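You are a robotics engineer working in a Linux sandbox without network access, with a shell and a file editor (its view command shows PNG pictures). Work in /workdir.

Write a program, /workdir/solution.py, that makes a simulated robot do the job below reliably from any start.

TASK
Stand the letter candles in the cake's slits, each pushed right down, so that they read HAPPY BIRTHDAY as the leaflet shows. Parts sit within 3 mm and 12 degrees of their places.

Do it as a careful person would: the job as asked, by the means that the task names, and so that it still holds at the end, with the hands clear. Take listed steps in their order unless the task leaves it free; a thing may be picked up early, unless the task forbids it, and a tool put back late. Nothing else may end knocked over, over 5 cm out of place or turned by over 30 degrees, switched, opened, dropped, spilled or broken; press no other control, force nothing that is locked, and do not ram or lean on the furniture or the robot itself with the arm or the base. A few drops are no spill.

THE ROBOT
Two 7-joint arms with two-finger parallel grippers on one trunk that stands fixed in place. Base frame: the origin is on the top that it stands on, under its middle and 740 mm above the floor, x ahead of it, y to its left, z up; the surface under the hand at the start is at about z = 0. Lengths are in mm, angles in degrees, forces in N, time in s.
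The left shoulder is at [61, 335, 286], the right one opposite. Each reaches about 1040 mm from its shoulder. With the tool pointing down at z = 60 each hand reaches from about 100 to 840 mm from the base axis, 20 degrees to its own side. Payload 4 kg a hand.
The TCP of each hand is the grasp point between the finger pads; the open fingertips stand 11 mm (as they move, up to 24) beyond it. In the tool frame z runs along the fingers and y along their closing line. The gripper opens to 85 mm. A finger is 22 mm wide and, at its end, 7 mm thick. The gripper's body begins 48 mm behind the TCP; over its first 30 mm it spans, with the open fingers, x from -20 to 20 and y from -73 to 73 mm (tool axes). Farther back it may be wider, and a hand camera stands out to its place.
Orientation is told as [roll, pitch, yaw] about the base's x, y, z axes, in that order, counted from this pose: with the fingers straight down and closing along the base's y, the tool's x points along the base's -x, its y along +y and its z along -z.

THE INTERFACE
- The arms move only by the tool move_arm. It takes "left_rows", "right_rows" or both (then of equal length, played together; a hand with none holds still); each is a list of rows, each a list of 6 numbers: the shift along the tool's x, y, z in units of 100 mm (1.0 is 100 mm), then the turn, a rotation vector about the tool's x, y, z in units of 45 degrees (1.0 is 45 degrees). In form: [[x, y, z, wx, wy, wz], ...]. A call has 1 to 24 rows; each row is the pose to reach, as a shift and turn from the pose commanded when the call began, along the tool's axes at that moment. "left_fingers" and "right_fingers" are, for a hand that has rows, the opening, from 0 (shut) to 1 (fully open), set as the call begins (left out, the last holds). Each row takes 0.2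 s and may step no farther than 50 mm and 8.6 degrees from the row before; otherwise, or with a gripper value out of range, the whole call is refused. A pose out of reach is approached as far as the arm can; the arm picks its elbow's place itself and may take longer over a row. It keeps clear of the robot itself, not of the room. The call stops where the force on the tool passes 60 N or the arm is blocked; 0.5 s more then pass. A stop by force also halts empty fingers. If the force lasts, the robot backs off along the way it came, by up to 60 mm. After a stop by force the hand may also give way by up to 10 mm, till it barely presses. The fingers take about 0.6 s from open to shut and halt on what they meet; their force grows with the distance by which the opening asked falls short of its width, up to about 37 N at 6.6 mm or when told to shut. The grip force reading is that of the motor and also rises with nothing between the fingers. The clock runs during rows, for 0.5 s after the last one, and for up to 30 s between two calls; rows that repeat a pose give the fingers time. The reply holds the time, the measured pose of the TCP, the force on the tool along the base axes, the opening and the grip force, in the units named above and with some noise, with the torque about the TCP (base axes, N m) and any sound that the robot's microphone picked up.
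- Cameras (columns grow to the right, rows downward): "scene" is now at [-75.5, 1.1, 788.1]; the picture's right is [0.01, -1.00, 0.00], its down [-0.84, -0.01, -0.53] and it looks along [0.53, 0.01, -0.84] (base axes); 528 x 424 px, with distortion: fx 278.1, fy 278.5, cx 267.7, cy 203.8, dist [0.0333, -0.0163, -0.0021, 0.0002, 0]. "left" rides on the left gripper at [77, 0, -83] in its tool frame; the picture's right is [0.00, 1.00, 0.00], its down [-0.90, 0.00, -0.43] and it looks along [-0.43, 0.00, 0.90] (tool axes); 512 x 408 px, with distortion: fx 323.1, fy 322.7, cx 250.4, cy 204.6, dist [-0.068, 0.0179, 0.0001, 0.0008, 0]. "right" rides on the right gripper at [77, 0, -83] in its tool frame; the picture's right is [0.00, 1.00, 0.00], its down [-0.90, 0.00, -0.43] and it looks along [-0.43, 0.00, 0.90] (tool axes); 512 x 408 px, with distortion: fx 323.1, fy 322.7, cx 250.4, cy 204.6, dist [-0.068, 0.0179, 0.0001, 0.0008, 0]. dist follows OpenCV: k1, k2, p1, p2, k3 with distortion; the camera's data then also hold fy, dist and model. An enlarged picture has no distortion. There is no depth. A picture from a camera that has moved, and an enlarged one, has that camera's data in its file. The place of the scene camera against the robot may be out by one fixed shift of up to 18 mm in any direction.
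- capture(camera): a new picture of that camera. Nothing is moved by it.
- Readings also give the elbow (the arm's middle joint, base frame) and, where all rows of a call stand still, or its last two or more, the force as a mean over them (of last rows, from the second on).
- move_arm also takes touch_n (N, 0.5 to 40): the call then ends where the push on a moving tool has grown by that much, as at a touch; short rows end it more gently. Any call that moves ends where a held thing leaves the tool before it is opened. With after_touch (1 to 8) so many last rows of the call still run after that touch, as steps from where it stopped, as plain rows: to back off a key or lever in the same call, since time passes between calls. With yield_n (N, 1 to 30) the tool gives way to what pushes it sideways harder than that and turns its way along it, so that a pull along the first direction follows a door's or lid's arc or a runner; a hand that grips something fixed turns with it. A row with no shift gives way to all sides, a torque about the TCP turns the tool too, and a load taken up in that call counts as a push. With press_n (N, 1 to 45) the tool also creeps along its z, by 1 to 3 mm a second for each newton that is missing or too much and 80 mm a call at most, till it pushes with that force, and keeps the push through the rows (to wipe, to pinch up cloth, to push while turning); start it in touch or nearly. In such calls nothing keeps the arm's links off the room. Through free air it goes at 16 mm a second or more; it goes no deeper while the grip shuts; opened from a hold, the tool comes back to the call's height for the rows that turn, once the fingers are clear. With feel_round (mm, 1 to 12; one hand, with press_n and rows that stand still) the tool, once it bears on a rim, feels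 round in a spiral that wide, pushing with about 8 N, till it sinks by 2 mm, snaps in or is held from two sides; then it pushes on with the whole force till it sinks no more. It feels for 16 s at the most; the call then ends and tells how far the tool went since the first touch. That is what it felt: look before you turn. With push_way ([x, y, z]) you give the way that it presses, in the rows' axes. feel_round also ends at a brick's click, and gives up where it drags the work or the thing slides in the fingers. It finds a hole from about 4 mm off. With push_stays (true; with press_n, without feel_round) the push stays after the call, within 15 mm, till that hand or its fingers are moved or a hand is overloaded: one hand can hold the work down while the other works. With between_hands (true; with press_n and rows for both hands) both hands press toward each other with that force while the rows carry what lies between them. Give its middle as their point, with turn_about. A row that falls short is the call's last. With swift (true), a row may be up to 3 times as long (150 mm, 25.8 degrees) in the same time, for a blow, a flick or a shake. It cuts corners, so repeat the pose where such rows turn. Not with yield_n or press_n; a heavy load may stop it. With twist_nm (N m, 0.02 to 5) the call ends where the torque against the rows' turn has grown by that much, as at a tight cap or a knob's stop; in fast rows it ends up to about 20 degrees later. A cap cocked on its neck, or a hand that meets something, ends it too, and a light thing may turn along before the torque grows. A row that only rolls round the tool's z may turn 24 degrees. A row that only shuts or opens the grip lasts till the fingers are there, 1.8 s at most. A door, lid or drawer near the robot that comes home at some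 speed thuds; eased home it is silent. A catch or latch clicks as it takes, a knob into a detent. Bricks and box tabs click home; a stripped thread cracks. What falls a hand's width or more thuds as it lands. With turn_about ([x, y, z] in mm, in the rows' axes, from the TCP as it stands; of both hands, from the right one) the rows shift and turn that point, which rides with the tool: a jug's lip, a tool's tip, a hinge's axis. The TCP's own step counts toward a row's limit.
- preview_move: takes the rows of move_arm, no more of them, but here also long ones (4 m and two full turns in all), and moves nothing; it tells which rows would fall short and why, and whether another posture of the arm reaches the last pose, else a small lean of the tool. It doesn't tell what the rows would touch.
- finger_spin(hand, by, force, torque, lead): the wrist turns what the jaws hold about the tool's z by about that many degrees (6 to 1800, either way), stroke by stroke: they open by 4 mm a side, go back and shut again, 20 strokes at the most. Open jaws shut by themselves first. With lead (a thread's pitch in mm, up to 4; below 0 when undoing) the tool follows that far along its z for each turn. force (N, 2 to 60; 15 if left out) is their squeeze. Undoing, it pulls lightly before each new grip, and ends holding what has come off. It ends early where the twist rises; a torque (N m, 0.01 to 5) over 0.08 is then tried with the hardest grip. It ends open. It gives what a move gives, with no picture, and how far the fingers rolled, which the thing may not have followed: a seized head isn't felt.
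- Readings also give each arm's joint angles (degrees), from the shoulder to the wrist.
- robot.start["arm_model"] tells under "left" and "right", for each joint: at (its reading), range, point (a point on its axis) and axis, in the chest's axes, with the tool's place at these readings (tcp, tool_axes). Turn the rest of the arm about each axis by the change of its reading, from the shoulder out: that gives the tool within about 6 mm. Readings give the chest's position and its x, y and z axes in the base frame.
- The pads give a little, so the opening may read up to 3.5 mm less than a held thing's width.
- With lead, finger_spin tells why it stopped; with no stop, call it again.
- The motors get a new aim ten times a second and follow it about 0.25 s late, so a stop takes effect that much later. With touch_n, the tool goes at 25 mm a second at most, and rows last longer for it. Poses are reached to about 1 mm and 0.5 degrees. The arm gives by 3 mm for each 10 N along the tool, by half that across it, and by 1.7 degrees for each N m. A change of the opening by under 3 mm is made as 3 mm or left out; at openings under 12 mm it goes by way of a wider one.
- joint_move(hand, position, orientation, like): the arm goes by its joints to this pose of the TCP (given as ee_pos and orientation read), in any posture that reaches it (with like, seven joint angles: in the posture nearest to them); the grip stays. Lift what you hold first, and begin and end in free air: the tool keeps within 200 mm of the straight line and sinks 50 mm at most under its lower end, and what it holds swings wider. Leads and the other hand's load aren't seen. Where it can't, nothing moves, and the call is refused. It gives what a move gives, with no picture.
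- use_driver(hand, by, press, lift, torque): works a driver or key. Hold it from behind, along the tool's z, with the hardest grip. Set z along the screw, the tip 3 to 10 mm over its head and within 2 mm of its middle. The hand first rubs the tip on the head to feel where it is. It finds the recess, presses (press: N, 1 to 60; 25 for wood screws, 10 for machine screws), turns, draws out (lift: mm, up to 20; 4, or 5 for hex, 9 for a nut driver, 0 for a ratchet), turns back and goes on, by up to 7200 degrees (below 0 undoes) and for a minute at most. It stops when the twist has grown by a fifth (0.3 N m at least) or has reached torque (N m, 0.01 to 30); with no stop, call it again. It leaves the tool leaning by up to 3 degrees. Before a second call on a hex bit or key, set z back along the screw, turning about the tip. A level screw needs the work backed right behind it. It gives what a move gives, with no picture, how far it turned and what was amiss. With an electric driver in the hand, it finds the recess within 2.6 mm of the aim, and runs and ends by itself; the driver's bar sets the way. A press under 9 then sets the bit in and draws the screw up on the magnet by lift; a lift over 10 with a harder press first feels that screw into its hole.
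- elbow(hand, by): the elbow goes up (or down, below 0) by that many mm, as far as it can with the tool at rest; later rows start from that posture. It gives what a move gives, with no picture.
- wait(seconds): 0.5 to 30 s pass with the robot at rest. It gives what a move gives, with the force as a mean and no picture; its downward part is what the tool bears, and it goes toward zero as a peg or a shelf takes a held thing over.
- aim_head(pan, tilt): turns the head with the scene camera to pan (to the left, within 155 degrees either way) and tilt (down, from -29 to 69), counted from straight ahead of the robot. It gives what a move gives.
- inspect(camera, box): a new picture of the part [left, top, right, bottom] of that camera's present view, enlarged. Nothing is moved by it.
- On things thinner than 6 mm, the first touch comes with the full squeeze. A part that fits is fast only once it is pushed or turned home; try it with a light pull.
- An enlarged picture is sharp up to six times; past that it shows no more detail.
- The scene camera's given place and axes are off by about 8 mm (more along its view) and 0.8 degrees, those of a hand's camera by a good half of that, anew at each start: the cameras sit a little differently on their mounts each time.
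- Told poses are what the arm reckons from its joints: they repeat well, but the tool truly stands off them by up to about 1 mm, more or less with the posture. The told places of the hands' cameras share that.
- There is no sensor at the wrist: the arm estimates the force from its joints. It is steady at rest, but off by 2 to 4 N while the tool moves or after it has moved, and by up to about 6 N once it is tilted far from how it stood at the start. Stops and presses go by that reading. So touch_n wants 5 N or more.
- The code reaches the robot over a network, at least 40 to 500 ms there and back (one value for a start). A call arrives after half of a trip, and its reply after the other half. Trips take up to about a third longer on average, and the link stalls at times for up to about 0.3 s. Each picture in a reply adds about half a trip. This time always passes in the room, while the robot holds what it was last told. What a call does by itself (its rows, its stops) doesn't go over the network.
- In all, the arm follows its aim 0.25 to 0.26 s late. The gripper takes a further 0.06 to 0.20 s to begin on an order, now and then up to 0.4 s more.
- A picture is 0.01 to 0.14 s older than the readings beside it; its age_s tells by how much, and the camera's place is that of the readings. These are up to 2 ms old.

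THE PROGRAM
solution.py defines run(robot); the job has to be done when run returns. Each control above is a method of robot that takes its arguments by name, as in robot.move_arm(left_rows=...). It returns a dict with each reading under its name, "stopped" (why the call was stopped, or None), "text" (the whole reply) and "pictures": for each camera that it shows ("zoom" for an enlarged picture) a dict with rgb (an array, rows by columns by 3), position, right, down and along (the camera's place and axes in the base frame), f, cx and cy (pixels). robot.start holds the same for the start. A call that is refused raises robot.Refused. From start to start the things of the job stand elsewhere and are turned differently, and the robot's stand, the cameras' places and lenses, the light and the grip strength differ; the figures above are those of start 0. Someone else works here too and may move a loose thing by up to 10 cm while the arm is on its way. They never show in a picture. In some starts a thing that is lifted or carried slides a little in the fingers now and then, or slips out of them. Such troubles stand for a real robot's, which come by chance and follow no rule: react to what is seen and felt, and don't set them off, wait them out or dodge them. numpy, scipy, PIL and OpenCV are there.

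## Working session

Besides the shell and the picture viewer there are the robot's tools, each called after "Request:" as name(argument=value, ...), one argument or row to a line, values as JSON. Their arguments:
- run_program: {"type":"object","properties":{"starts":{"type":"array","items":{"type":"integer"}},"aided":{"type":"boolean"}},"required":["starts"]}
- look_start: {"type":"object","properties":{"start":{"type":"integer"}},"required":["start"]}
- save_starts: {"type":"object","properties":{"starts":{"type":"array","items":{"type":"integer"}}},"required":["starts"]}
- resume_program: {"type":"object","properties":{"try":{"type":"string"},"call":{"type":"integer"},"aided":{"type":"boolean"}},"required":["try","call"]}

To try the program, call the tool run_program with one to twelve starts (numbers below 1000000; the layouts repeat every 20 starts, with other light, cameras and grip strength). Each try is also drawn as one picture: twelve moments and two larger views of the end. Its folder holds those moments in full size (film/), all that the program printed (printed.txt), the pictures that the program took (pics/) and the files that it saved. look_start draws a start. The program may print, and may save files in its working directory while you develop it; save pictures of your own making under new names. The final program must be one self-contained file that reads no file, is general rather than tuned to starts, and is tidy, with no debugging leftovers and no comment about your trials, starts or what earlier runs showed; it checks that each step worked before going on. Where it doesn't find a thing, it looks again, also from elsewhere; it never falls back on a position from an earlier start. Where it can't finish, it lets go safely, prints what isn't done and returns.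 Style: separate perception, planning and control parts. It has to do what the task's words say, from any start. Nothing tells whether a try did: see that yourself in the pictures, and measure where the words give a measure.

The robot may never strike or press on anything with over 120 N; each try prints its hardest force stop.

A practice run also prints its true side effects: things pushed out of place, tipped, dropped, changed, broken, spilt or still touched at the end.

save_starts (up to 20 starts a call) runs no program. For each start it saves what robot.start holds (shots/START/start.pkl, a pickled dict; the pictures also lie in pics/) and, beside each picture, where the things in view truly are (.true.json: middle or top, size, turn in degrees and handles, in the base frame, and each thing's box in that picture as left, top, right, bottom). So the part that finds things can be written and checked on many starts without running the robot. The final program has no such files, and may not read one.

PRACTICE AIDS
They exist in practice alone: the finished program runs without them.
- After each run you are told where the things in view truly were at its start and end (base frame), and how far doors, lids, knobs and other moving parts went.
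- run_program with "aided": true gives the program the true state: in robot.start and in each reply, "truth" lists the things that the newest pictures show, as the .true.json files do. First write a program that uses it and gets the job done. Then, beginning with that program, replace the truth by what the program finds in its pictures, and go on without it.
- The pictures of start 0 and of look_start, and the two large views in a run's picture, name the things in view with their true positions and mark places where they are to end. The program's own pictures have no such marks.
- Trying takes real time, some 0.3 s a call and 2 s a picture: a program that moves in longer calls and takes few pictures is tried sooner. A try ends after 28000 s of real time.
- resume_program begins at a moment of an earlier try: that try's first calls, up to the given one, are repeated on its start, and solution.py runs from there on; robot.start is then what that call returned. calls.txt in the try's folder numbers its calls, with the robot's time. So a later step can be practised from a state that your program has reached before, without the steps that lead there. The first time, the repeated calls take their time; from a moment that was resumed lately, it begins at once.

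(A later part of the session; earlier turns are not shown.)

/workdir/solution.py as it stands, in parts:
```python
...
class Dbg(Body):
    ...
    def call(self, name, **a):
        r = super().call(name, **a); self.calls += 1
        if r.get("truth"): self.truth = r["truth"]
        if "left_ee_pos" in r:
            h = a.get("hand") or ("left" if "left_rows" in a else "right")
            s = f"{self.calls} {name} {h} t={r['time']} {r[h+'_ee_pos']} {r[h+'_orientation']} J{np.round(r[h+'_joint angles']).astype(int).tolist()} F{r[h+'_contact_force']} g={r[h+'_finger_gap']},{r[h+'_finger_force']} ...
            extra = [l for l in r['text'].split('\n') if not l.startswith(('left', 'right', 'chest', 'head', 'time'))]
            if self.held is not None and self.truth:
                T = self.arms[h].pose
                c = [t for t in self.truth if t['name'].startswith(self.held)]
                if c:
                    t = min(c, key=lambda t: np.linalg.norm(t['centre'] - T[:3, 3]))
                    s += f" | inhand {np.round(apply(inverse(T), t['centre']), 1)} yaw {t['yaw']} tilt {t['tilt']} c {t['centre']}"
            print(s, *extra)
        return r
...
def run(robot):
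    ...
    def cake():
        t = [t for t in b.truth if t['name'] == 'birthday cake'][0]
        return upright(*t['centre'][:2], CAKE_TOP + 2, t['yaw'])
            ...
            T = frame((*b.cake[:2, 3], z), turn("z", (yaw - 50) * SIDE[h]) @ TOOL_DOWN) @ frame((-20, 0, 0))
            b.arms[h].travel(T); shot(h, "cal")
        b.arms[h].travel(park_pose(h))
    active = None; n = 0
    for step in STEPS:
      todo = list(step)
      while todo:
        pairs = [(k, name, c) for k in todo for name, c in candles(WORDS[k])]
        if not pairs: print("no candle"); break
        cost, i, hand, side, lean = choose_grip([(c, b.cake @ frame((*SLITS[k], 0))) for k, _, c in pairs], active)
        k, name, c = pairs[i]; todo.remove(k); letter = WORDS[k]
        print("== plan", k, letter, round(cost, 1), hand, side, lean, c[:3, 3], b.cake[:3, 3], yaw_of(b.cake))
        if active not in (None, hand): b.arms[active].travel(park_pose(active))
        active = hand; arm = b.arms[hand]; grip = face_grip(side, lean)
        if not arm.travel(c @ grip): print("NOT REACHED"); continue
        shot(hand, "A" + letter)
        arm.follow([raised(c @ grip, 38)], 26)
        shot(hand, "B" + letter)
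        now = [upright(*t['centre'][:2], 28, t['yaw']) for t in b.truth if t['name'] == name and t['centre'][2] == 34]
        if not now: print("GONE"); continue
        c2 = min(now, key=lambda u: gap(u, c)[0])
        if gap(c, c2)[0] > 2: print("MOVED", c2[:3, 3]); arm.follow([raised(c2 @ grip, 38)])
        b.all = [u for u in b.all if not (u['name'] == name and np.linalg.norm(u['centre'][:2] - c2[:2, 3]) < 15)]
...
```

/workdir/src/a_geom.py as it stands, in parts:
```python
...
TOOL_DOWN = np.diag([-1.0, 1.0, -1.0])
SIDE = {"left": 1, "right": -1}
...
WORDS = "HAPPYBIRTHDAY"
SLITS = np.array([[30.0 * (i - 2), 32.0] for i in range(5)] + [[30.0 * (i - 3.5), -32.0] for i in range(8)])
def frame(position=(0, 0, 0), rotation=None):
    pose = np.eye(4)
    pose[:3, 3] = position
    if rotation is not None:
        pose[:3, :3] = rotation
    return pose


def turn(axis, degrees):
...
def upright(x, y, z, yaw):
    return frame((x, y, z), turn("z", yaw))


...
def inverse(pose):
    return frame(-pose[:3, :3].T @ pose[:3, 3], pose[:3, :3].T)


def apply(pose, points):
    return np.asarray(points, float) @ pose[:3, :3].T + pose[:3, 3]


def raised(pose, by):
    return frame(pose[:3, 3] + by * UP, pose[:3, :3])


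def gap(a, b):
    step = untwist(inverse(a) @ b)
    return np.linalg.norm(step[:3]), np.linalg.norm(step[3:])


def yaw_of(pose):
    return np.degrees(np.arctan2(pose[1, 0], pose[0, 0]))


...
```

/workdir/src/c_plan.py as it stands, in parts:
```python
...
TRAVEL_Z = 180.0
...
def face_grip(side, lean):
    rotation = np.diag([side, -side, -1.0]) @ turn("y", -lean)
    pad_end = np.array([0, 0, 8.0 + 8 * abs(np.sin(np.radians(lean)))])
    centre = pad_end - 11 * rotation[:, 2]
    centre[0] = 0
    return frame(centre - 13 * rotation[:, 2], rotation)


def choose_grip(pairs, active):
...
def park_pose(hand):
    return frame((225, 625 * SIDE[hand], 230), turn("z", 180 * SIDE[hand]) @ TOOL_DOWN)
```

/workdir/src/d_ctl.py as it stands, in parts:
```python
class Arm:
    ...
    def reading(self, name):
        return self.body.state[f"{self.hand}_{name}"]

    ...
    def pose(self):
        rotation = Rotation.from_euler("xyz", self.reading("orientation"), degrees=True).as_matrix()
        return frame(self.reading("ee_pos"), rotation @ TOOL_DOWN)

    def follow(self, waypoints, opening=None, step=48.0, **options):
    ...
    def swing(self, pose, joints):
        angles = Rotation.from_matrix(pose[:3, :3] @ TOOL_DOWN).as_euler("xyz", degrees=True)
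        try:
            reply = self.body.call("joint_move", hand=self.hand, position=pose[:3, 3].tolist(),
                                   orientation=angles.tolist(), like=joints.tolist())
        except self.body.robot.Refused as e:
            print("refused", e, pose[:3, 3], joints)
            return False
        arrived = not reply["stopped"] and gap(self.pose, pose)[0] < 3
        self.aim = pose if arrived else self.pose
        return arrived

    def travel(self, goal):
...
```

```bash
cd /workdir; cat > src/dbg.py <<'E'

import pickle, time
COL = dict(red="H", orange="A", yellow="P", green="Y", blue="B", purple="I", pink="R", teal="T", white="D")
LOG = open("log.txt", "w")
def log(*a): print(*a, file=LOG, flush=True)
class Dbg(Body):
    n = 0; calls = 0; truth = None; held = None; last = None; known = {}
    def call(self, name, **a):
        r = super().call(name, **a); self.calls += 1
        if r.get("truth"):
            self.truth = r["truth"]
            for t in self.truth:
                if 'letter' in t['name'] or 'centre' not in t: continue
                old = self.known.get(t['name'])
                if old and np.linalg.norm(np.subtract(old['centre'], t['centre'])) > 4 and not t['name'].endswith('leaflet'):
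                    print("EVENT moved", self.calls, t['name'], old['centre'], old.get('yaw'), t['centre'], t.get('yaw'))
                self.known[t['name']] = t
        if "left_ee_pos" in r:
            h = a.get("hand") or ("left" if "left_rows" in a else "right")
            s = f"{self.calls} {name} {h} t={r['time']} {r[h+'_ee_pos']} {r[h+'_orientation']} J{np.round(r[h+'_joint angles']).astype(int).tolist()} F{r[h+'_contact_force']} g={r[h+'_finger_gap']},{r[h+'_finger_force']} {r['stopped'] or ''}"
            extra = [l for l in r['text'].split('\n') if not l.startswith(('left', 'right', 'chest', 'head', 'time'))]
            if self.held is not None and self.truth:
                T = self.arms[h].pose
                c = [t for t in self.truth if t['name'].startswith(self.held)]
                if c:
                    t = min(c, key=lambda t: np.linalg.norm(t['centre'] - T[:3, 3]))
                    now = np.round(apply(inverse(T), t['centre']), 1)
                    s += f" | inhand {now} yaw {t.get('yaw')} tilt {t.get('tilt')} c {t['centre']}"
                    if self.last is not None and T[2, 3] > 110 and 4 < r[h+'_finger_gap'] < 12 and np.linalg.norm(now - self.last) > 1.8: print("EVENT slide", self.calls, self.last, now, t.get('tilt'))
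                    self.last = now
            else: self.last = None
            log(s, *extra)
            if r['stopped'] or any(extra): print("EVENT", s[:8], r['stopped'], extra)
        return r
    def shot(self, cam, tag, box=None):
        rep = self.call("capture", camera=cam) if box is None else self.call("inspect", camera=cam, box=box)
        p = dict(list(rep['pictures'].values())[0]); p.update(tag=tag, cam=cam, box=box, truth=rep.get('truth'))
        p['read'] = {k: v for k, v in self.state.items() if k not in ('pictures', 'text', 'truth')}
        self.n += 1
        pickle.dump(p, open(f'shot{self.n:03d}_{tag}.pkl', 'wb'))
        log("  shot", self.n, tag)
        return p
E
cat > src/e_aid.py <<'E'

STEPS = [(0, 1), (2, 3, 4), (5, 6, 7), (8, 9, 10), (11, 12)]
def run(robot):
    b = Dbg(robot)
    def cake():
        t = b.known['birthday cake']
        return upright(*t['centre'][:2], 63.6, t['yaw'])
    def candles(letter):
        return [(t['name'], upright(*t['centre'][:2], t['centre'][2] - 6, t['yaw'])) for t in b.all if 'letter' in t['name'] and COL[t['name'].split()[0]] == letter and t['centre'][2] == 34 and t['tilt'] < 8]
    def shot(*a):
        p = b.shot(*a)
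        for t in p['truth'] or []:
            if 'letter' in t['name']:
                b.all = [u for u in b.all if not (u['name'] == t['name'] and np.linalg.norm(np.subtract(u['centre'], t['centre'])) < 15)] + [t]
        return p
    b.all = []
    for h in SIDE:
        arm = b.arms[h]
        arm.follow([frame((min(arm.aim[0, 3], 370), arm.aim[1, 3], max(arm.aim[2, 3], 310)), arm.aim[:3, :3])], 26)
        arm.travel(park_pose(h))
    p = shot("scene", "scene")
    def box(c, w, h):
        X = np.array([[c[0] + i * w, c[1] + j * h, 40] for i in (-1, 1) for j in (-1, 1)]) - p['position']
        u = p['f'] * (X @ p['right']) / (X @ p['along']) + p['cx']; v = p['f'] * (X @ p['down']) / (X @ p['along']) + p['cy']
        return [int(u.min()), int(v.min()), int(u.max()), int(v.max())]
    def survey(tag):
        b.all = []; shot("scene", tag + "full")
        for y in (340, -40, -420): shot("scene", tag, box((330, y), 200, 210))
    survey("zoom")
    for n in list(b.known):
        if 'block' in n: shot("scene", "block", box(b.known[n]['centre'], 95, 115))
    shot("scene", "cake", box(cake()[:2, 3], 130, 130))
    for h in SIDE:
        for yaw, z, off in ((40, 230, (-20, 50)), (130, 190, (-20, -50)), (130, 170, (-20, 50)), (220, 200, (-20, 0))):
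            T = frame((*cake()[:2, 3], z), turn("z", yaw * SIDE[h]) @ TOOL_DOWN) @ frame((*off, 0))
            b.arms[h].travel(T); b.arms[h].follow([T]); shot(h, "cal")
        b.arms[h].travel(park_pose(h))
    active = None; n = 0
    for step in STEPS:
      todo = list(step); tries = 0
      while todo and tries < 7:
        tries += 1
        pairs = [(k, name, c) for k in todo for name, c in candles(WORDS[k])]
        if not pairs: print("no candle"); break
        cost, i, hand, side, lean = choose_grip([(c, cake() @ frame((*SLITS[k], 0))) for k, _, c in pairs], active)
        k, name, c = pairs[i]; letter = WORDS[k]
        log("== plan", k, letter, round(cost, 1), hand, side, lean, c[:3, 3], cake()[:3, 3], yaw_of(cake()))
        if active not in (None, hand): b.arms[active].travel(park_pose(active))
        active = hand; arm = b.arms[hand]; grip = face_grip(side, lean)
        if not arm.travel(c @ grip): print("NOT REACHED", letter, b.calls); todo.remove(k); continue
        shot(hand, "A" + letter)
        now = [upright(*t['centre'][:2], 28, t['yaw']) for t in b.truth if t['name'] == name and t['centre'][2] == 34]
        if not now or min(gap(u, c)[0] for u in now) > 4:
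            print("MOVED at A", letter); arm.travel(park_pose(hand)); survey("moved"); continue
        arm.follow([raised(c @ grip, 38)], 26)
        shot(hand, "B" + letter, [170, 130, 330, 258])
        now = [upright(*t['centre'][:2], 28, t['yaw']) for t in b.truth if t['name'] == name and t['centre'][2] == 34]
        if not now or min(gap(u, c)[0] for u in now) > 4:
            print("MOVED at B", letter); arm.travel(park_pose(hand)); survey("moved"); continue
        c = min(now, key=lambda u: gap(u, c)[0])
        todo.remove(k)
        b.all = [u for u in b.all if not (u['name'] == name and np.linalg.norm(u['centre'][:2] - c[:2, 3]) < 15)]
        arm.follow([c @ grip], touch_n=8)
        b.held = name
        arm.follow([arm.aim], 0)
        held = inverse(c) @ arm.pose; held[1, 3] = 0
        held = frame(held[:3, 3], grip[:3, :3])
        arm.follow([raised(arm.aim, 12), raised(arm.aim, 24), raised(arm.aim, TRAVEL_Z - arm.aim[2, 3])])
        seat = cake() @ frame((*SLITS[k], 0))
        if arm.reading("finger_gap") > 4: arm.travel(seat @ held)
        if arm.reading("finger_gap") > 4:
            shot(hand, "D" + letter)
            seat = cake() @ frame((*SLITS[k], 0))
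            arm.follow([raised(seat @ held, 35)])
        if arm.reading("finger_gap") < 4:
            print("LOST", letter, b.calls, arm.pose[:3, 3]); b.held = None; arm.follow([raised(arm.aim, 10)], 60); shot(hand, "lost")
            arm.travel(park_pose(hand)); survey("lost")
            for t in list(b.all):
                if t['name'] == name and (t.get('tilt', 90) > 8 or t['centre'][2] not in (34, 68, 69, 70)):
                    print("LIES", t); shot("scene", "lies", box(t['centre'], 80, 80))
                    for yaw in (90, 180):
                        T = frame((*t['centre'][:2], 230), turn("z", yaw * SIDE[hand]) @ TOOL_DOWN) @ frame((-20, 0, 0))
                        arm.travel(T); shot(hand, "lies", [170, 100, 330, 228])
            continue
        shot(hand, "C" + letter, [176, 200, 326, 320])
        shot(hand, "E" + letter)
        seat = cake() @ frame((*SLITS[k], 0))
        arm.follow([raised(seat @ held, 23), raised(seat @ held, -1)], step=5, touch_n=7)
        b.held = None
        arm.follow([arm.aim], 22)
        arm.follow([raised(arm.aim, 38)])
        shot(hand, "F" + letter, [170, 130, 330, 258])
    b.arms[active].travel(park_pose(active))
    shot("scene", "end", box(cake()[:2, 3], 130, 130))
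E
cd src; cat a_geom.py c_plan.py d_ctl.py dbg.py e_aid.py > ../solution.py; python3 -c "import ast;ast.parse(open('../solution.py').read())"
```

```text
(no output)
```

Request:
run_program(
  starts=[2,3,4,5,6,7],
  aided=true,
)

```text
start 2: the program ran to its end; ended at 408 s after 286 calls; force stops 0; side effects: none; picture: runs/008_start2/film.png
truly, at the start (base frame, mm): birthday cake middle [354.0, -64.0, 34.0], turned -99.0 degrees; red letter candle middle [376.0, 292.0, 34.0], turned -94.0 degrees; yellow letter candle middle [373.0, 248.0, 34.0], turned -94.0 degrees; pink letter candle middle [369.0, 203.0, 34.0], turned -94.0 degrees; green letter candle middle [366.0, 160.0, 34.0], turned -94.0 degrees; red letter candle middle [296.0, 298.0, 34.0], turned -94.0 degrees; blue letter candle middle [293.0, 254.0, 34.0], turned -94.0 degrees; orange letter candle middle [290.0, 210.0, 34.0], turned -94.0 degrees; yellow letter candle middle [381.0, -333.0, 34.0], turned -92.0 degrees; white letter candle middle [379.0, -378.0, 34.0], turned -92.0 degrees; purple letter candle middle [378.0, -421.0, 34.0], turned -92.0 degrees; orange letter candle middle [376.0, -465.0, 34.0], turned -92.0 degrees; teal letter candle middle [301.0, -330.0, 34.0], turned -92.0 degrees; green letter candle middle [299.0, -374.0, 34.0], turned -92.0 degrees; icing leaflet middle [637.0, -303.0, 133.0], turned -90.0 degrees; candle leaflet middle [622.0, 165.0, 133.0], turned -91.0 degrees
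truly, at the end (base frame, mm): birthday cake middle [354.0, -64.0, 34.0], turned -99.0 degrees; red letter candle middle [394.0, -10.0, 70.0], turned -99.0 degrees; yellow letter candle middle [385.0, -69.0, 70.0], turned -99.0 degrees; pink letter candle middle [329.0, -15.0, 70.0], turned -99.0 degrees; green letter candle middle [376.0, -128.0, 70.0], turned -99.0 degrees; red letter candle middle [320.0, -74.0, 70.0], turned -99.0 degrees; blue letter candle middle [339.0, 45.0, 70.0], turned -99.0 degrees; orange letter candle middle [390.0, -40.0, 70.0], turned -99.0 degrees; yellow letter candle middle [381.0, -99.0, 70.0], turned -99.0 degrees; white letter candle middle [315.0, -103.0, 70.0], turned -99.0 degrees; purple letter candle middle [334.0, 15.0, 70.0], turned -99.0 degrees; orange letter candle middle [310.0, -133.0, 70.0], turned -99.0 degrees; teal letter candle middle [325.0, -44.0, 70.0], turned -99.0 degrees; green letter candle middle [306.0, -163.0, 70.0], turned -99.0 degrees; teal t-shirt middle [429.0, -705.0, 35.0], its own corners (two of the hem, then the upper outer ends) [[510.0, -709.0, 2.0], [434.0, -728.0, 1.0], [413.0, -606.0, 1.0], [490.0, -778.0, 3.0]], the middle of its top edge [337.0, -652.0, 2.0], 17% lying open; red tea towel middle [367.0, 446.0, 23.0], its own corners [[250.0, 516.0, 35.0], [275.0, 364.0, 53.0], [469.0, 374.0, 39.0], [486.0, 511.0, 16.0]], 21% lying open
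EVENT 192 move stopped in row 8 (right hand): the force on the tool changed by as much as was asked; the commanded pose now lies on the row's line, as far along as the tool got ["stopped in row 8 (right hand): the force on the tool changed by as much as was asked; the commanded pose now lies on the row's line, as far along as the tool got"]

start 3: the program ran to its end; ended at 537 s after 297 calls; force stops 0; side effects: none; picture: runs/008_start3/film.png
truly, at the start (base frame, mm): birthday cake middle [273.0, 23.0, 34.0], turned 73.0 degrees; red letter candle middle [283.0, 393.0, 34.0], turned -89.0 degrees; yellow letter candle middle [283.0, 349.0, 34.0], turned -89.0 degrees; pink letter candle middle [284.0, 304.0, 34.0], turned -89.0 degrees; red letter candle middle [203.0, 391.0, 34.0], turned -89.0 degrees; blue letter candle middle [203.0, 347.0, 34.0], turned -89.0 degrees; orange letter candle middle [204.0, 303.0, 34.0], turned -89.0 degrees; yellow letter candle middle [259.0, -223.0, 34.0], turned -77.0 degrees; white letter candle middle [269.0, -266.0, 34.0], turned -77.0 degrees; orange letter candle middle [290.0, -352.0, 34.0], turned -77.0 degrees; teal letter candle middle [181.0, -242.0, 34.0], turned -77.0 degrees; green letter candle middle [192.0, -285.0, 34.0], turned -77.0 degrees; icing leaflet middle [537.0, -203.0, 133.0], turned -90.0 degrees; candle leaflet middle [534.0, 261.0, 133.0], turned -89.0 degrees; light switch rocker middle [634.0, 420.0, 453.0], turned to 7.0 degrees (shut -7.0, open 7.0); beech candle block middle [244.0, 326.0, 14.0], turned -89.0 degrees
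truly, at the end (base frame, mm): birthday cake middle [273.0, 24.0, 34.0], turned 73.0 degrees; red letter candle middle [226.0, -25.0, 70.0], turned 73.0 degrees; yellow letter candle middle [243.0, 33.0, 70.0], turned 73.0 degrees; pink letter candle middle [291.0, -28.0, 70.0], turned 73.0 degrees; green letter candle middle [260.0, 90.0, 70.0], turned 73.0 degrees; red letter candle middle [308.0, 29.0, 70.0], turned 73.0 degrees; blue letter candle middle [274.0, -86.0, 70.0], turned 73.0 degrees; orange letter candle middle [325.0, 86.0, 70.0], turned 73.0 degrees; yellow letter candle middle [251.0, 61.0, 70.0], turned 73.0 degrees; white letter candle middle [317.0, 57.0, 70.0], turned 73.0 degrees; purple letter candle middle [282.0, -57.0, 70.0], turned 73.0 degrees; orange letter candle middle [234.0, 4.0, 70.0], turned 73.0 degrees; teal letter candle middle [299.0, 0.0, 70.0], turned 72.0 degrees; green letter candle middle [334.0, 115.0, 70.0], turned 73.0 degrees; teal t-shirt middle [329.0, -605.0, 35.0], its own corners (two of the hem, then the upper outer ends) [[410.0, -609.0, 2.0], [334.0, -628.0, 1.0], [313.0, -507.0, 1.0], [390.0, -678.0, 3.0]], the middle of its top edge [237.0, -552.0, 2.0], 17% lying open; red tea towel middle [267.0, 546.0, 23.0], its own corners [[150.0, 616.0, 35.0], [175.0, 464.0, 53.0], [369.0, 474.0, 39.0], [386.0, 611.0, 16.0]], 21% lying open
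truly, parts that move: light switch rocker turns from -7 (shut) to 7 (open) degrees: 7 at the start, 7 to 7 on the way, 7 at the end
EVENT slide 72 [ 3.5  0.7 27.5] [ 5.9  0.6 27.4] 0
EVENT 77 move_ stopped in row 6 (right hand): the force on the tool changed by as much as was asked; the commanded pose now lies on the row's line, as far along as the tool got ["stopped in row 6 (right hand): the force on the tool changed by as much as was asked; the commanded pose now lies on the row's line, as far along as the tool got"]
EVENT slide 89 [ 2.8  0.2 26.9] [ 4.5 -0.4 27. ] 0
EVENT 94 move_ stopped in row 7 (right hand): the force on the tool changed by as much as was asked; the commanded pose now lies on the row's line, as far along as the tool got ["stopped in row 7 (right hand): the force on the tool changed by as much as was asked; the commanded pose now lies on the row's line, as far along as the tool got"]
EVENT 112 move stopped in row 6 (right hand): the force on the tool changed by as much as was asked; the commanded pose now lies on the row's line, as far along as the tool got ["stopped in row 6 (right hand): the force on the tool changed by as much as was asked; the commanded pose now lies on the row's line, as far along as the tool got"]
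EVENT 267 move stopped in row 7 (left hand): the force on the tool changed by as much as was asked; the commanded pose now lies on the row's line, as far along as the tool got ["stopped in row 7 (left hand): the force on the tool changed by as much as was asked; the commanded pose now lies on the row's line, as far along as the tool got"]
EVENT slide 283 [ 3.4  0.4 27.3] [ 4.9 -1.  26.4] 12
EVENT 289 move stopped in row 7 (right hand): the force on the tool changed by as much as was asked; the commanded pose now lies on the row's line, as far along as the tool got ["stopped in row 7 (right hand): the force on the tool changed by as much as was asked; the commanded pose now lies on the row's line, as far along as the tool got"]

start 4: the program ran to its end; ended at 457 s after 292 calls; force stops 0; side effects: none; picture: runs/008_start4/film.png
truly, at the start (base frame, mm): birthday cake middle [413.0, -2.0, 34.0], turned -90.0 degrees; red letter candle middle [388.0, 343.0, 34.0], turned -90.0 degrees; yellow letter candle middle [388.0, 299.0, 34.0], turned -90.0 degrees; pink letter candle middle [388.0, 255.0, 34.0], turned -90.0 degrees; green letter candle middle [388.0, 211.0, 34.0], turned -90.0 degrees; red letter candle middle [308.0, 343.0, 34.0], turned -90.0 degrees; blue letter candle middle [308.0, 299.0, 34.0], turned -90.0 degrees; orange letter candle middle [308.0, 255.0, 34.0], turned -90.0 degrees; yellow letter candle middle [397.0, -290.0, 34.0], turned -110.0 degrees; white letter candle middle [382.0, -332.0, 34.0], turned -110.0 degrees; purple letter candle middle [367.0, -373.0, 34.0], turned -110.0 degrees; orange letter candle middle [352.0, -415.0, 34.0], turned -110.0 degrees; teal letter candle middle [322.0, -263.0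, 34.0], turned -110.0 degrees; green letter candle middle [307.0, -305.0, 34.0], turned -110.0 degrees; icing leaflet middle [637.0, -253.0, 133.0], turned -90.0 degrees; candle leaflet middle [634.0, 190.0, 133.0], turned -90.0 degrees
truly, at the end (base frame, mm): birthday cake middle [413.0, -2.0, 34.0], turned -90.0 degrees; red letter candle middle [445.0, 58.0, 70.0], turned -90.0 degrees; yellow letter candle middle [445.0, -2.0, 70.0], turned -90.0 degrees; pink letter candle middle [381.0, 43.0, 70.0], turned -90.0 degrees; green letter candle middle [445.0, -62.0, 70.0], turned -90.0 degrees; red letter candle middle [381.0, -17.0, 70.0], turned -90.0 degrees; blue letter candle middle [381.0, 103.0, 70.0], turned -90.0 degrees; orange letter candle middle [381.0, -77.0, 70.0], turned -90.0 degrees; yellow letter candle middle [445.0, -32.0, 70.0], turned -90.0 degrees; white letter candle middle [381.0, -47.0, 70.0], turned -90.0 degrees; purple letter candle middle [381.0, 73.0, 70.0], turned -90.0 degrees; orange letter candle middle [445.0, 28.0, 70.0], turned -90.0 degrees; teal letter candle middle [381.0, 13.0, 70.0], turned -90.0 degrees; green letter candle middle [381.0, -107.0, 70.0], turned -90.0 degrees; red tea towel middle [367.0, 496.0, 23.0], its own corners [[250.0, 566.0, 35.0], [275.0, 414.0, 53.0], [469.0, 424.0, 39.0], [486.0, 561.0, 16.0]], 21% lying open; teal t-shirt middle [429.0, -655.0, 35.0], its own corners (two of the hem, then the upper outer ends) [[510.0, -659.0, 2.0], [434.0, -678.0, 1.0], [413.0, -556.0, 1.0], [490.0, -728.0, 3.0]], the middle of its top edge [337.0, -602.0, 2.0], 17% lying open

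start 5: the program ran to its end; ended at 542 s after 299 calls; force stops 0; side effects: none; picture: runs/008_start5/film.png
truly, at the start (base frame, mm): birthday cake middle [267.0, 35.0, 34.0], turned 104.0 degrees; red letter candle middle [288.0, 393.0, 34.0], turned -90.0 degrees; yellow letter candle middle [288.0, 349.0, 34.0], turned -90.0 degrees; pink letter candle middle [288.0, 305.0, 34.0], turned -90.0 degrees; green letter candle middle [288.0, 261.0, 34.0], turned -90.0 degrees; red letter candle middle [208.0, 393.0, 34.0], turned -90.0 degrees; blue letter candle middle [208.0, 349.0, 34.0], turned -90.0 degrees; orange letter candle middle [208.0, 305.0, 34.0], turned -90.0 degrees; yellow letter candle middle [259.0, -210.0, 34.0], turned -79.0 degrees; white letter candle middle [267.0, -254.0, 34.0], turned -79.0 degrees; purple letter candle middle [275.0, -297.0, 34.0], turned -79.0 degrees; orange letter candle middle [283.0, -340.0, 34.0], turned -79.0 degrees; teal letter candle middle [180.0, -225.0, 34.0], turned -79.0 degrees; green letter candle middle [188.0, -268.0, 34.0], turned -79.0 degrees; candle leaflet middle [527.0, 242.0, 133.0], turned -88.0 degrees; icing leaflet middle [537.0, -203.0, 133.0], turned -90.0 degrees
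truly, at the end (base frame, mm): birthday cake middle [268.0, 35.0, 34.0], turned 104.0 degrees; red letter candle middle [251.0, -31.0, 70.0], turned 104.0 degrees; yellow letter candle middle [230.0, 56.0, 70.0], turned 104.0 degrees; pink letter candle middle [310.0, -1.0, 70.0], turned 104.0 degrees; green letter candle middle [222.0, 85.0, 70.0], turned 104.0 degrees; red letter candle middle [295.0, 57.0, 70.0], turned 104.0 degrees; blue letter candle middle [325.0, -59.0, 70.0], turned 104.0 degrees; orange letter candle middle [281.0, 115.0, 70.0], turned 104.0 degrees; yellow letter candle middle [237.0, 27.0, 70.0], turned 104.0 degrees; white letter candle middle [288.0, 86.0, 70.0], turned 104.0 degrees; purple letter candle middle [317.0, -30.0, 70.0], turned 104.0 degrees; orange letter candle middle [244.0, -2.0, 70.0], turned 104.0 degrees; teal letter candle middle [303.0, 28.0, 70.0], turned 104.0 degrees; green letter candle middle [274.0, 144.0, 70.0], turned 104.0 degrees; teal t-shirt middle [329.0, -605.0, 35.0], its own corners (two of the hem, then the upper outer ends) [[410.0, -609.0, 2.0], [334.0, -628.0, 1.0], [313.0, -507.0, 1.0], [390.0, -678.0, 3.0]], the middle of its top edge [237.0, -552.0, 2.0], 17% lying open; red tea towel middle [267.0, 546.0, 23.0], its own corners [[150.0, 616.0, 35.0], [175.0, 464.0, 53.0], [369.0, 474.0, 39.0], [386.0, 611.0, 16.0]], 21% lying open
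EVENT slide 87 [-0.9 -0.2 26.7] [-2.7  0.4 26. ] 0
EVENT 251 move stopped in row 8 (left hand): the force on the tool changed by as much as was asked; the commanded pose now lies on the row's line, as far along as the tool got ["stopped in row 8 (left hand): the force on the tool changed by as much as was asked; the commanded pose now lies on the row's line, as far along as the tool got"]
EVENT 270 move stopped in row 8 (left hand): the force on the tool changed by as much as was asked; the commanded pose now lies on the row's line, as far along as the tool got ["stopped in row 8 (left hand): the force on the tool changed by as much as was asked; the commanded pose now lies on the row's line, as far along as the tool got"]

start 6: the program ran to its end; ended at 477 s after 293 calls; force stops 0; side effects: none; picture: runs/008_start6/film.png
truly, at the start (base frame, mm): birthday cake middle [373.0, 21.0, 34.0], turned -93.0 degrees; red letter candle middle [383.0, 380.0, 34.0], turned -100.0 degrees; yellow letter candle middle [375.0, 337.0, 34.0], turned -100.0 degrees; pink letter candle middle [368.0, 293.0, 34.0], turned -100.0 degrees; green letter candle middle [360.0, 250.0, 34.0], turned -100.0 degrees; red letter candle middle [304.0, 394.0, 34.0], turned -100.0 degrees; blue letter candle middle [296.0, 350.0, 34.0], turned -100.0 degrees; orange letter candle middle [289.0, 307.0, 34.0], turned -100.0 degrees; yellow letter candle middle [376.0, -239.0, 34.0], turned -82.0 degrees; white letter candle middle [382.0, -283.0, 34.0], turned -82.0 degrees; purple letter candle middle [388.0, -326.0, 34.0], turned -82.0 degrees; orange letter candle middle [394.0, -370.0, 34.0], turned -82.0 degrees; teal letter candle middle [297.0, -250.0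, 34.0], turned -82.0 degrees; green letter candle middle [303.0, -294.0, 34.0], turned -82.0 degrees; icing leaflet middle [637.0, -203.0, 133.0], turned -90.0 degrees; candle leaflet middle [607.0, 256.0, 133.0], turned -90.0 degrees
truly, at the end (base frame, mm): birthday cake middle [373.0, 21.0, 34.0], turned -93.0 degrees; red letter candle middle [408.0, 79.0, 70.0], turned -93.0 degrees; yellow letter candle middle [403.0, -10.0, 70.0], turned -93.0 degrees; pink letter candle middle [343.0, 67.0, 70.0], turned -93.0 degrees; green letter candle middle [402.0, -41.0, 70.0], turned -93.0 degrees; red letter candle middle [340.0, 8.0, 70.0], turned -93.0 degrees; blue letter candle middle [346.0, 127.0, 70.0], turned -93.0 degrees; orange letter candle middle [337.0, -52.0, 70.0], turned -93.0 degrees; yellow letter candle middle [405.0, 19.0, 70.0], turned -93.0 degrees; white letter candle middle [338.0, -22.0, 70.0], turned -93.0 degrees; purple letter candle middle [345.0, 98.0, 70.0], turned -93.0 degrees; orange letter candle middle [406.0, 49.0, 70.0], turned -93.0 degrees; teal letter candle middle [342.0, 38.0, 70.0], turned -93.0 degrees; green letter candle middle [336.0, -82.0, 70.0], turned -93.0 degrees; red tea towel middle [367.0, 546.0, 23.0], its own corners [[250.0, 616.0, 35.0], [275.0, 464.0, 53.0], [469.0, 474.0, 39.0], [486.0, 611.0, 16.0]], 21% lying open; blue washing tub middle [368.0, 542.0, 33.0], turned -90.0 degrees

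start 7: the program ran to its end; ended at 457 s after 290 calls; force stops 0; side effects: none; picture: runs/008_start7/film.png
truly, at the start (base frame, mm): birthday cake middle [338.0, 2.0, 34.0], turned -91.0 degrees; red letter candle middle [333.0, 341.0, 34.0], turned -91.0 degrees; yellow letter candle middle [332.0, 298.0, 34.0], turned -91.0 degrees; pink letter candle middle [332.0, 253.0, 34.0], turned -91.0 degrees; green letter candle middle [331.0, 209.0, 34.0], turned -91.0 degrees; red letter candle middle [253.0, 343.0, 34.0], turned -91.0 degrees; blue letter candle middle [252.0, 299.0, 34.0], turned -91.0 degrees; orange letter candle middle [252.0, 255.0, 34.0], turned -91.0 degrees; yellow letter candle middle [318.0, -246.0, 34.0], turned -92.0 degrees; white letter candle middle [317.0, -290.0, 34.0], turned -92.0 degrees; purple letter candle middle [315.0, -334.0, 34.0], turned -92.0 degrees; orange letter candle middle [313.0, -378.0, 34.0], turned -92.0 degrees; teal letter candle middle [238.0, -243.0, 34.0], turned -92.0 degrees; green letter candle middle [237.0, -287.0, 34.0], turned -92.0 degrees; candle leaflet middle [579.0, 210.0, 133.0], turned -88.0 degrees; icing leaflet middle [587.0, -253.0, 133.0], turned -90.0 degrees
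truly, at the end (base frame, mm): birthday cake middle [338.0, 2.0, 34.0], turned -91.0 degrees; red letter candle middle [371.0, 61.0, 70.0], turned -91.0 degrees; yellow letter candle middle [370.0, 2.0, 70.0], turned -91.0 degrees; pink letter candle middle [307.0, 47.0, 70.0], turned -91.0 degrees; green letter candle middle [369.0, -59.0, 70.0], turned -91.0 degrees; red letter candle middle [305.0, -12.0, 70.0], turned -91.0 degrees; blue letter candle middle [308.0, 107.0, 70.0], turned -91.0 degrees; orange letter candle middle [305.0, -72.0, 70.0], turned -91.0 degrees; yellow letter candle middle [369.0, -28.0, 70.0], turned -91.0 degrees; white letter candle middle [305.0, -42.0, 70.0], turned -91.0 degrees; purple letter candle middle [307.0, 78.0, 70.0], turned -91.0 degrees; orange letter candle middle [371.0, 31.0, 70.0], turned -91.0 degrees; teal letter candle middle [306.0, 18.0, 70.0], turned -91.0 degrees; green letter candle middle [304.0, -102.0, 70.0], turned -91.0 degrees; teal t-shirt middle [379.0, -655.0, 35.0], its own corners (two of the hem, then the upper outer ends) [[460.0, -659.0, 2.0], [384.0, -678.0, 1.0], [363.0, -556.0, 1.0], [440.0, -728.0, 3.0]], the middle of its top edge [287.0, -602.0, 2.0], 17% lying open; red tea towel middle [317.0, 496.0, 23.0], its own corners [[200.0, 566.0, 35.0], [225.0, 414.0, 53.0], [419.0, 424.0, 39.0], [436.0, 561.0, 16.0]], 21% lying open
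```

```bash
cd /workdir; cat > inh.py <<'E'
import re,sys
for d in sys.argv[1:]:
    print(d); cur=[]
    for l in list(open(f'runs/{d}/log.txt'))+['== plan end']:
        if l.startswith('== plan'):
            if cur: print(' ',name,' '.join(cur))
            name=' '.join(l.split()[3:8]); cur=[]
        m=re.search(r'inhand \[(.*?)\] yaw (\S+) tilt (\S+) c \[(.*?)\]',l)
        if m:
            v=[float(x) for x in m.group(1).split()]
            f=re.search(r'F\[(.*?)\]',l).group(1).split(',')[2]
            cur.append(f"({v[0]:.1f},{v[2]:.1f},t{m.group(3)})"); last=f" z{m.group(4).split(',')[2].strip()[:-2]} F{f}"+(' STOP' if 'stopped' in l else '')
            if float(m.group(4).split(',')[2])<80 and len(cur)>2: cur.append(last)
E
python3 inh.py 008_start3 008_start5; grep -E "^(28[0-9]) " runs/008_start3/log.txt | cut -c1-230; for i in 2 3 4 5 6 7; do grep -m1 inhand runs/008_start$i/log.txt | grep -o "g=[0-9.,]*"; done
```

```text
008_start3
  A 7.9 right 1 15 (3.8,27.9,t0) (3.9,27.6,t0) (3.8,28.3,t0) (3.7,27.2,t0) (3.5,27.5,t0)  z70 F 3.8
  H 8.7 right 1 15 (3.7,27.5,t0) (3.5,27.5,t0) (5.9,27.4,t0) (5.3,27.4,t0) (5.6,27.7,t0)
  Y 5.2 right 1 15 (3.2,26.7,t0) (2.8,26.9,t0) (4.5,27.0,t0) (4.0,26.8,t0) (4.9,26.5,t0)
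  P 6.0 right 1 -25 (-6.3,26.6,t0) (-6.5,25.8,t0) (-5.2,27.0,t19) (-5.0,27.1,t0) (-5.3,26.7,t0) (-5.1,27.3,t0)
  P 6.3 right 1 15 (3.7,27.1,t1) (4.6,27.4,t1) (5.1,26.9,t0) (5.4,26.8,t0) (6.1,26.8,t0)  z69 F 0.9
  R 5.6 right 1 10 (2.2,26.7,t0) (2.1,27.3,t0) (3.7,27.3,t0) (3.0,27.0,t0) (3.5,26.9,t0)  z69 F 2.2
  I 7.5 left 1 -5 (-1.9,25.7,t0) (-1.4,26.1,t0) (-2.2,26.0,t0) (-2.0,26.1,t0) (-1.7,26.7,t0)  z69 F 0.7
  B 17.6 right -1 -30 (-7.6,26.5,t1) (-7.9,26.6,t1) (-8.8,26.1,t28) (-9.7,26.1,t1) (-10.1,26.2,t1) (-8.7,26.2,t1)  z69 F 3.5
  D 7.2 left 1 -5 (-1.3,26.8,t0) (-1.1,27.4,t0) (-0.7,26.8,t0) (-0.8,26.2,t0) (-1.6,26.6,t0)  z70 F 0.1
  T 6.8 left 1 -25 (-6.1,26.7,t0) (-6.1,26.4,t0) (-6.0,26.1,t17) (-6.2,26.8,t0) (-6.6,26.7,t0) (-6.1,26.2,t0)  z70 F 4.5
  H 10.7 left 1 -35 (-8.9,25.8,t0) (-8.7,25.4,t0) (-8.2,25.9,t64) (-8.0,25.5,t0) (-8.5,25.8,t0) (-8.7,25.4,t0)  z70 F -0.8
  Y 10.0 left 1 -30 (-6.9,26.4,t0) (-7.0,26.5,t0) (-5.9,26.5,t19) (-6.5,26.4,t0) (-6.5,26.2,t0) (-6.7,26.4,t0)
  A 14.4 right 1 15 (3.6,27.1,t1) (3.4,27.3,t1) (4.9,26.4,t12) (4.6,26.7,t0) (5.0,26.5,t0) (5.5,26.6,t0)
008_start5
  H 8.2 left -1 15 (3.7,27.4,t1) (3.6,27.1,t1) (4.0,27.1,t1) (3.3,26.7,t0) (4.1,27.3,t0)  z69 F 1.2
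  A 6.2 left 1 -10 (-2.4,27.1,t0) (-2.3,26.5,t0) (-3.5,26.5,t0) (-3.7,27.0,t0) (-3.4,26.7,t0)  z70 F 6.4
  P 4.8 left 1 -5 (-1.2,26.3,t0) (-0.9,26.7,t0) (-2.7,26.0,t0) (-2.2,25.6,t0) (-2.2,26.0,t0)  z70 F 5.3
  Y 7.8 right -1 0 (0.4,25.6,t0) (0.2,25.2,t0) (1.0,25.8,t0) (0.9,25.4,t0) (1.3,26.0,t0)  z69 F 1.6
  P 6.3 right 1 15 (3.4,27.0,t1) (3.2,27.2,t1) (2.5,27.5,t0) (3.2,27.7,t0) (3.3,27.6,t0)  z69 F 3.8
  R 5.0 right -1 -5 (-0.7,26.4,t0) (-0.7,26.9,t0) (-0.1,27.3,t0) (0.3,26.8,t0) (0.5,26.7,t0)  z70 F 6.7
  I 8.5 left 1 -5 (0.3,26.7,t0) (-0.3,26.3,t0) (-1.6,26.9,t0) (-0.7,26.0,t0) (-0.6,26.3,t0)  z70 F 3.3
  B 16.0 right -1 -30 (-7.6,26.1,t0) (-7.6,26.5,t0) (-8.0,26.5,t27) (-8.0,26.7,t0) (-7.2,26.8,t0) (-7.7,26.5,t0)  z69 F 1.1
  D 7.3 right 1 -25 (-6.6,26.5,t0) (-6.6,27.1,t0) (-7.2,26.1,t26) (-7.8,25.8,t0) (-7.4,25.4,t0) (-7.0,25.7,t0)  z70 F 5.0
  T 8.6 right 1 -35 (-8.2,25.7,t0) (-8.4,26.1,t0) (-7.8,25.9,t39) (-8.1,25.5,t53) (-8.4,25.4,t0) (-9.0,25.4,t0) (-8.4,25.3,t0)  z70 F 3.8
  H 13.9 left 1 -35 (-8.7,25.7,t0) (-8.8,25.8,t0) (-7.5,25.6,t70) (-8.0,25.8,t1) (-8.4,26.3,t1) (-8.6,25.8,t0)  z71 F 0.2 STOP
  Y 9.1 left 1 -30 (-8.0,26.9,t0) (-7.6,26.8,t0) (-8.3,26.8,t22) (-8.4,26.1,t0) (-8.2,26.4,t0) (-8.6,26.0,t0)  z70 F -0.7 STOP
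  A 12.8 right -1 -25 (-6.7,27.1,t1) (-7.4,26.9,t1) (-6.9,27.0,t24) (-6.2,26.9,t0) (-5.7,27.7,t1) (-5.9,27.7,t0)  z69 F 3.9
280 move_arm right t=509.9 [203.3, 299.6, 61.3] [0.1, -14.9, 90.8] J[87, 51, 23, 79, -34, 42, -140] F[-0.5, 2.9, 0.2] g=25.6,0.1 
281 move_arm right t=511.1 [203.2, 299.5, 61.1] [0.2, -14.9, 90.8] J[87, 51, 23, 79, -34, 42, -140] F[-0.8, 2.8, 0.3] g=7.9,27.9  | inhand [ 3.6  0.1 27.1] yaw -89.0 tilt 1 c [203.0, 303.0, 34.0]
282 move_arm right t=512.4 [202.5, 299.3, 180.3] [0.1, -14.9, 90.8] J[90, 43, 28, 72, -29, 57, -146] F[-1.0, 1.4, -0.9] g=7.9,27.9  | inhand [ 3.4  0.4 27.3] yaw -89.0 tilt 1 c [202.0, 303.0, 153.0]
283 joint_move right t=516.8 [262.4, 193.9, 189.6] [0.9, -2.9, 172.3] J[68, 41, 1, 69, -3, 72, -74] F[-0.7, 0.9, -1.4] g=7.9,28.0  | inhand [ 4.9 -1.  26.4] yaw -8.0 tilt 12 c [266.0, 194.0, 163.0]
284 joint_move right t=521.9 [327.0, 89.3, 180.0] [0.0, -15.0, -107.1] J[59, 42, -1, 70, 4, 83, 12] F[-2.2, 1.0, -0.6] g=7.9,27.5  | inhand [ 4.6 -0.3 26.7] yaw 73.0 tilt 0 c [326.0, 87.0, 153.0]
286 move_arm right t=523.0 [326.9, 89.8, 131.9] [0.1, -15.0, -107.1] J[59, 45, -2, 73, 5, 76, 11] F[0.5, 3.1, 0.1] g=7.9,28.4  | inhand [ 5.  -0.4 26.5] yaw 73.0 tilt 0 c [326.0, 88.0, 105.0]
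289 move_arm right t=525.3 [326.1, 88.5, 110.1] [0.1, -15.3, -107.1] J[59, 47, -2, 75, 5, 73, 11] F[-1.4, -0.6, -0.4] g=7.9,27.7 stopped in row 7 (right hand): the force on the tool changed by as much as was asked; the commanded p
g=8.0,27.8
g=7.9,27.9
g=8.0,39.9
g=8.0,38.8
g=7.9,39.0
g=8.2,44.0
```

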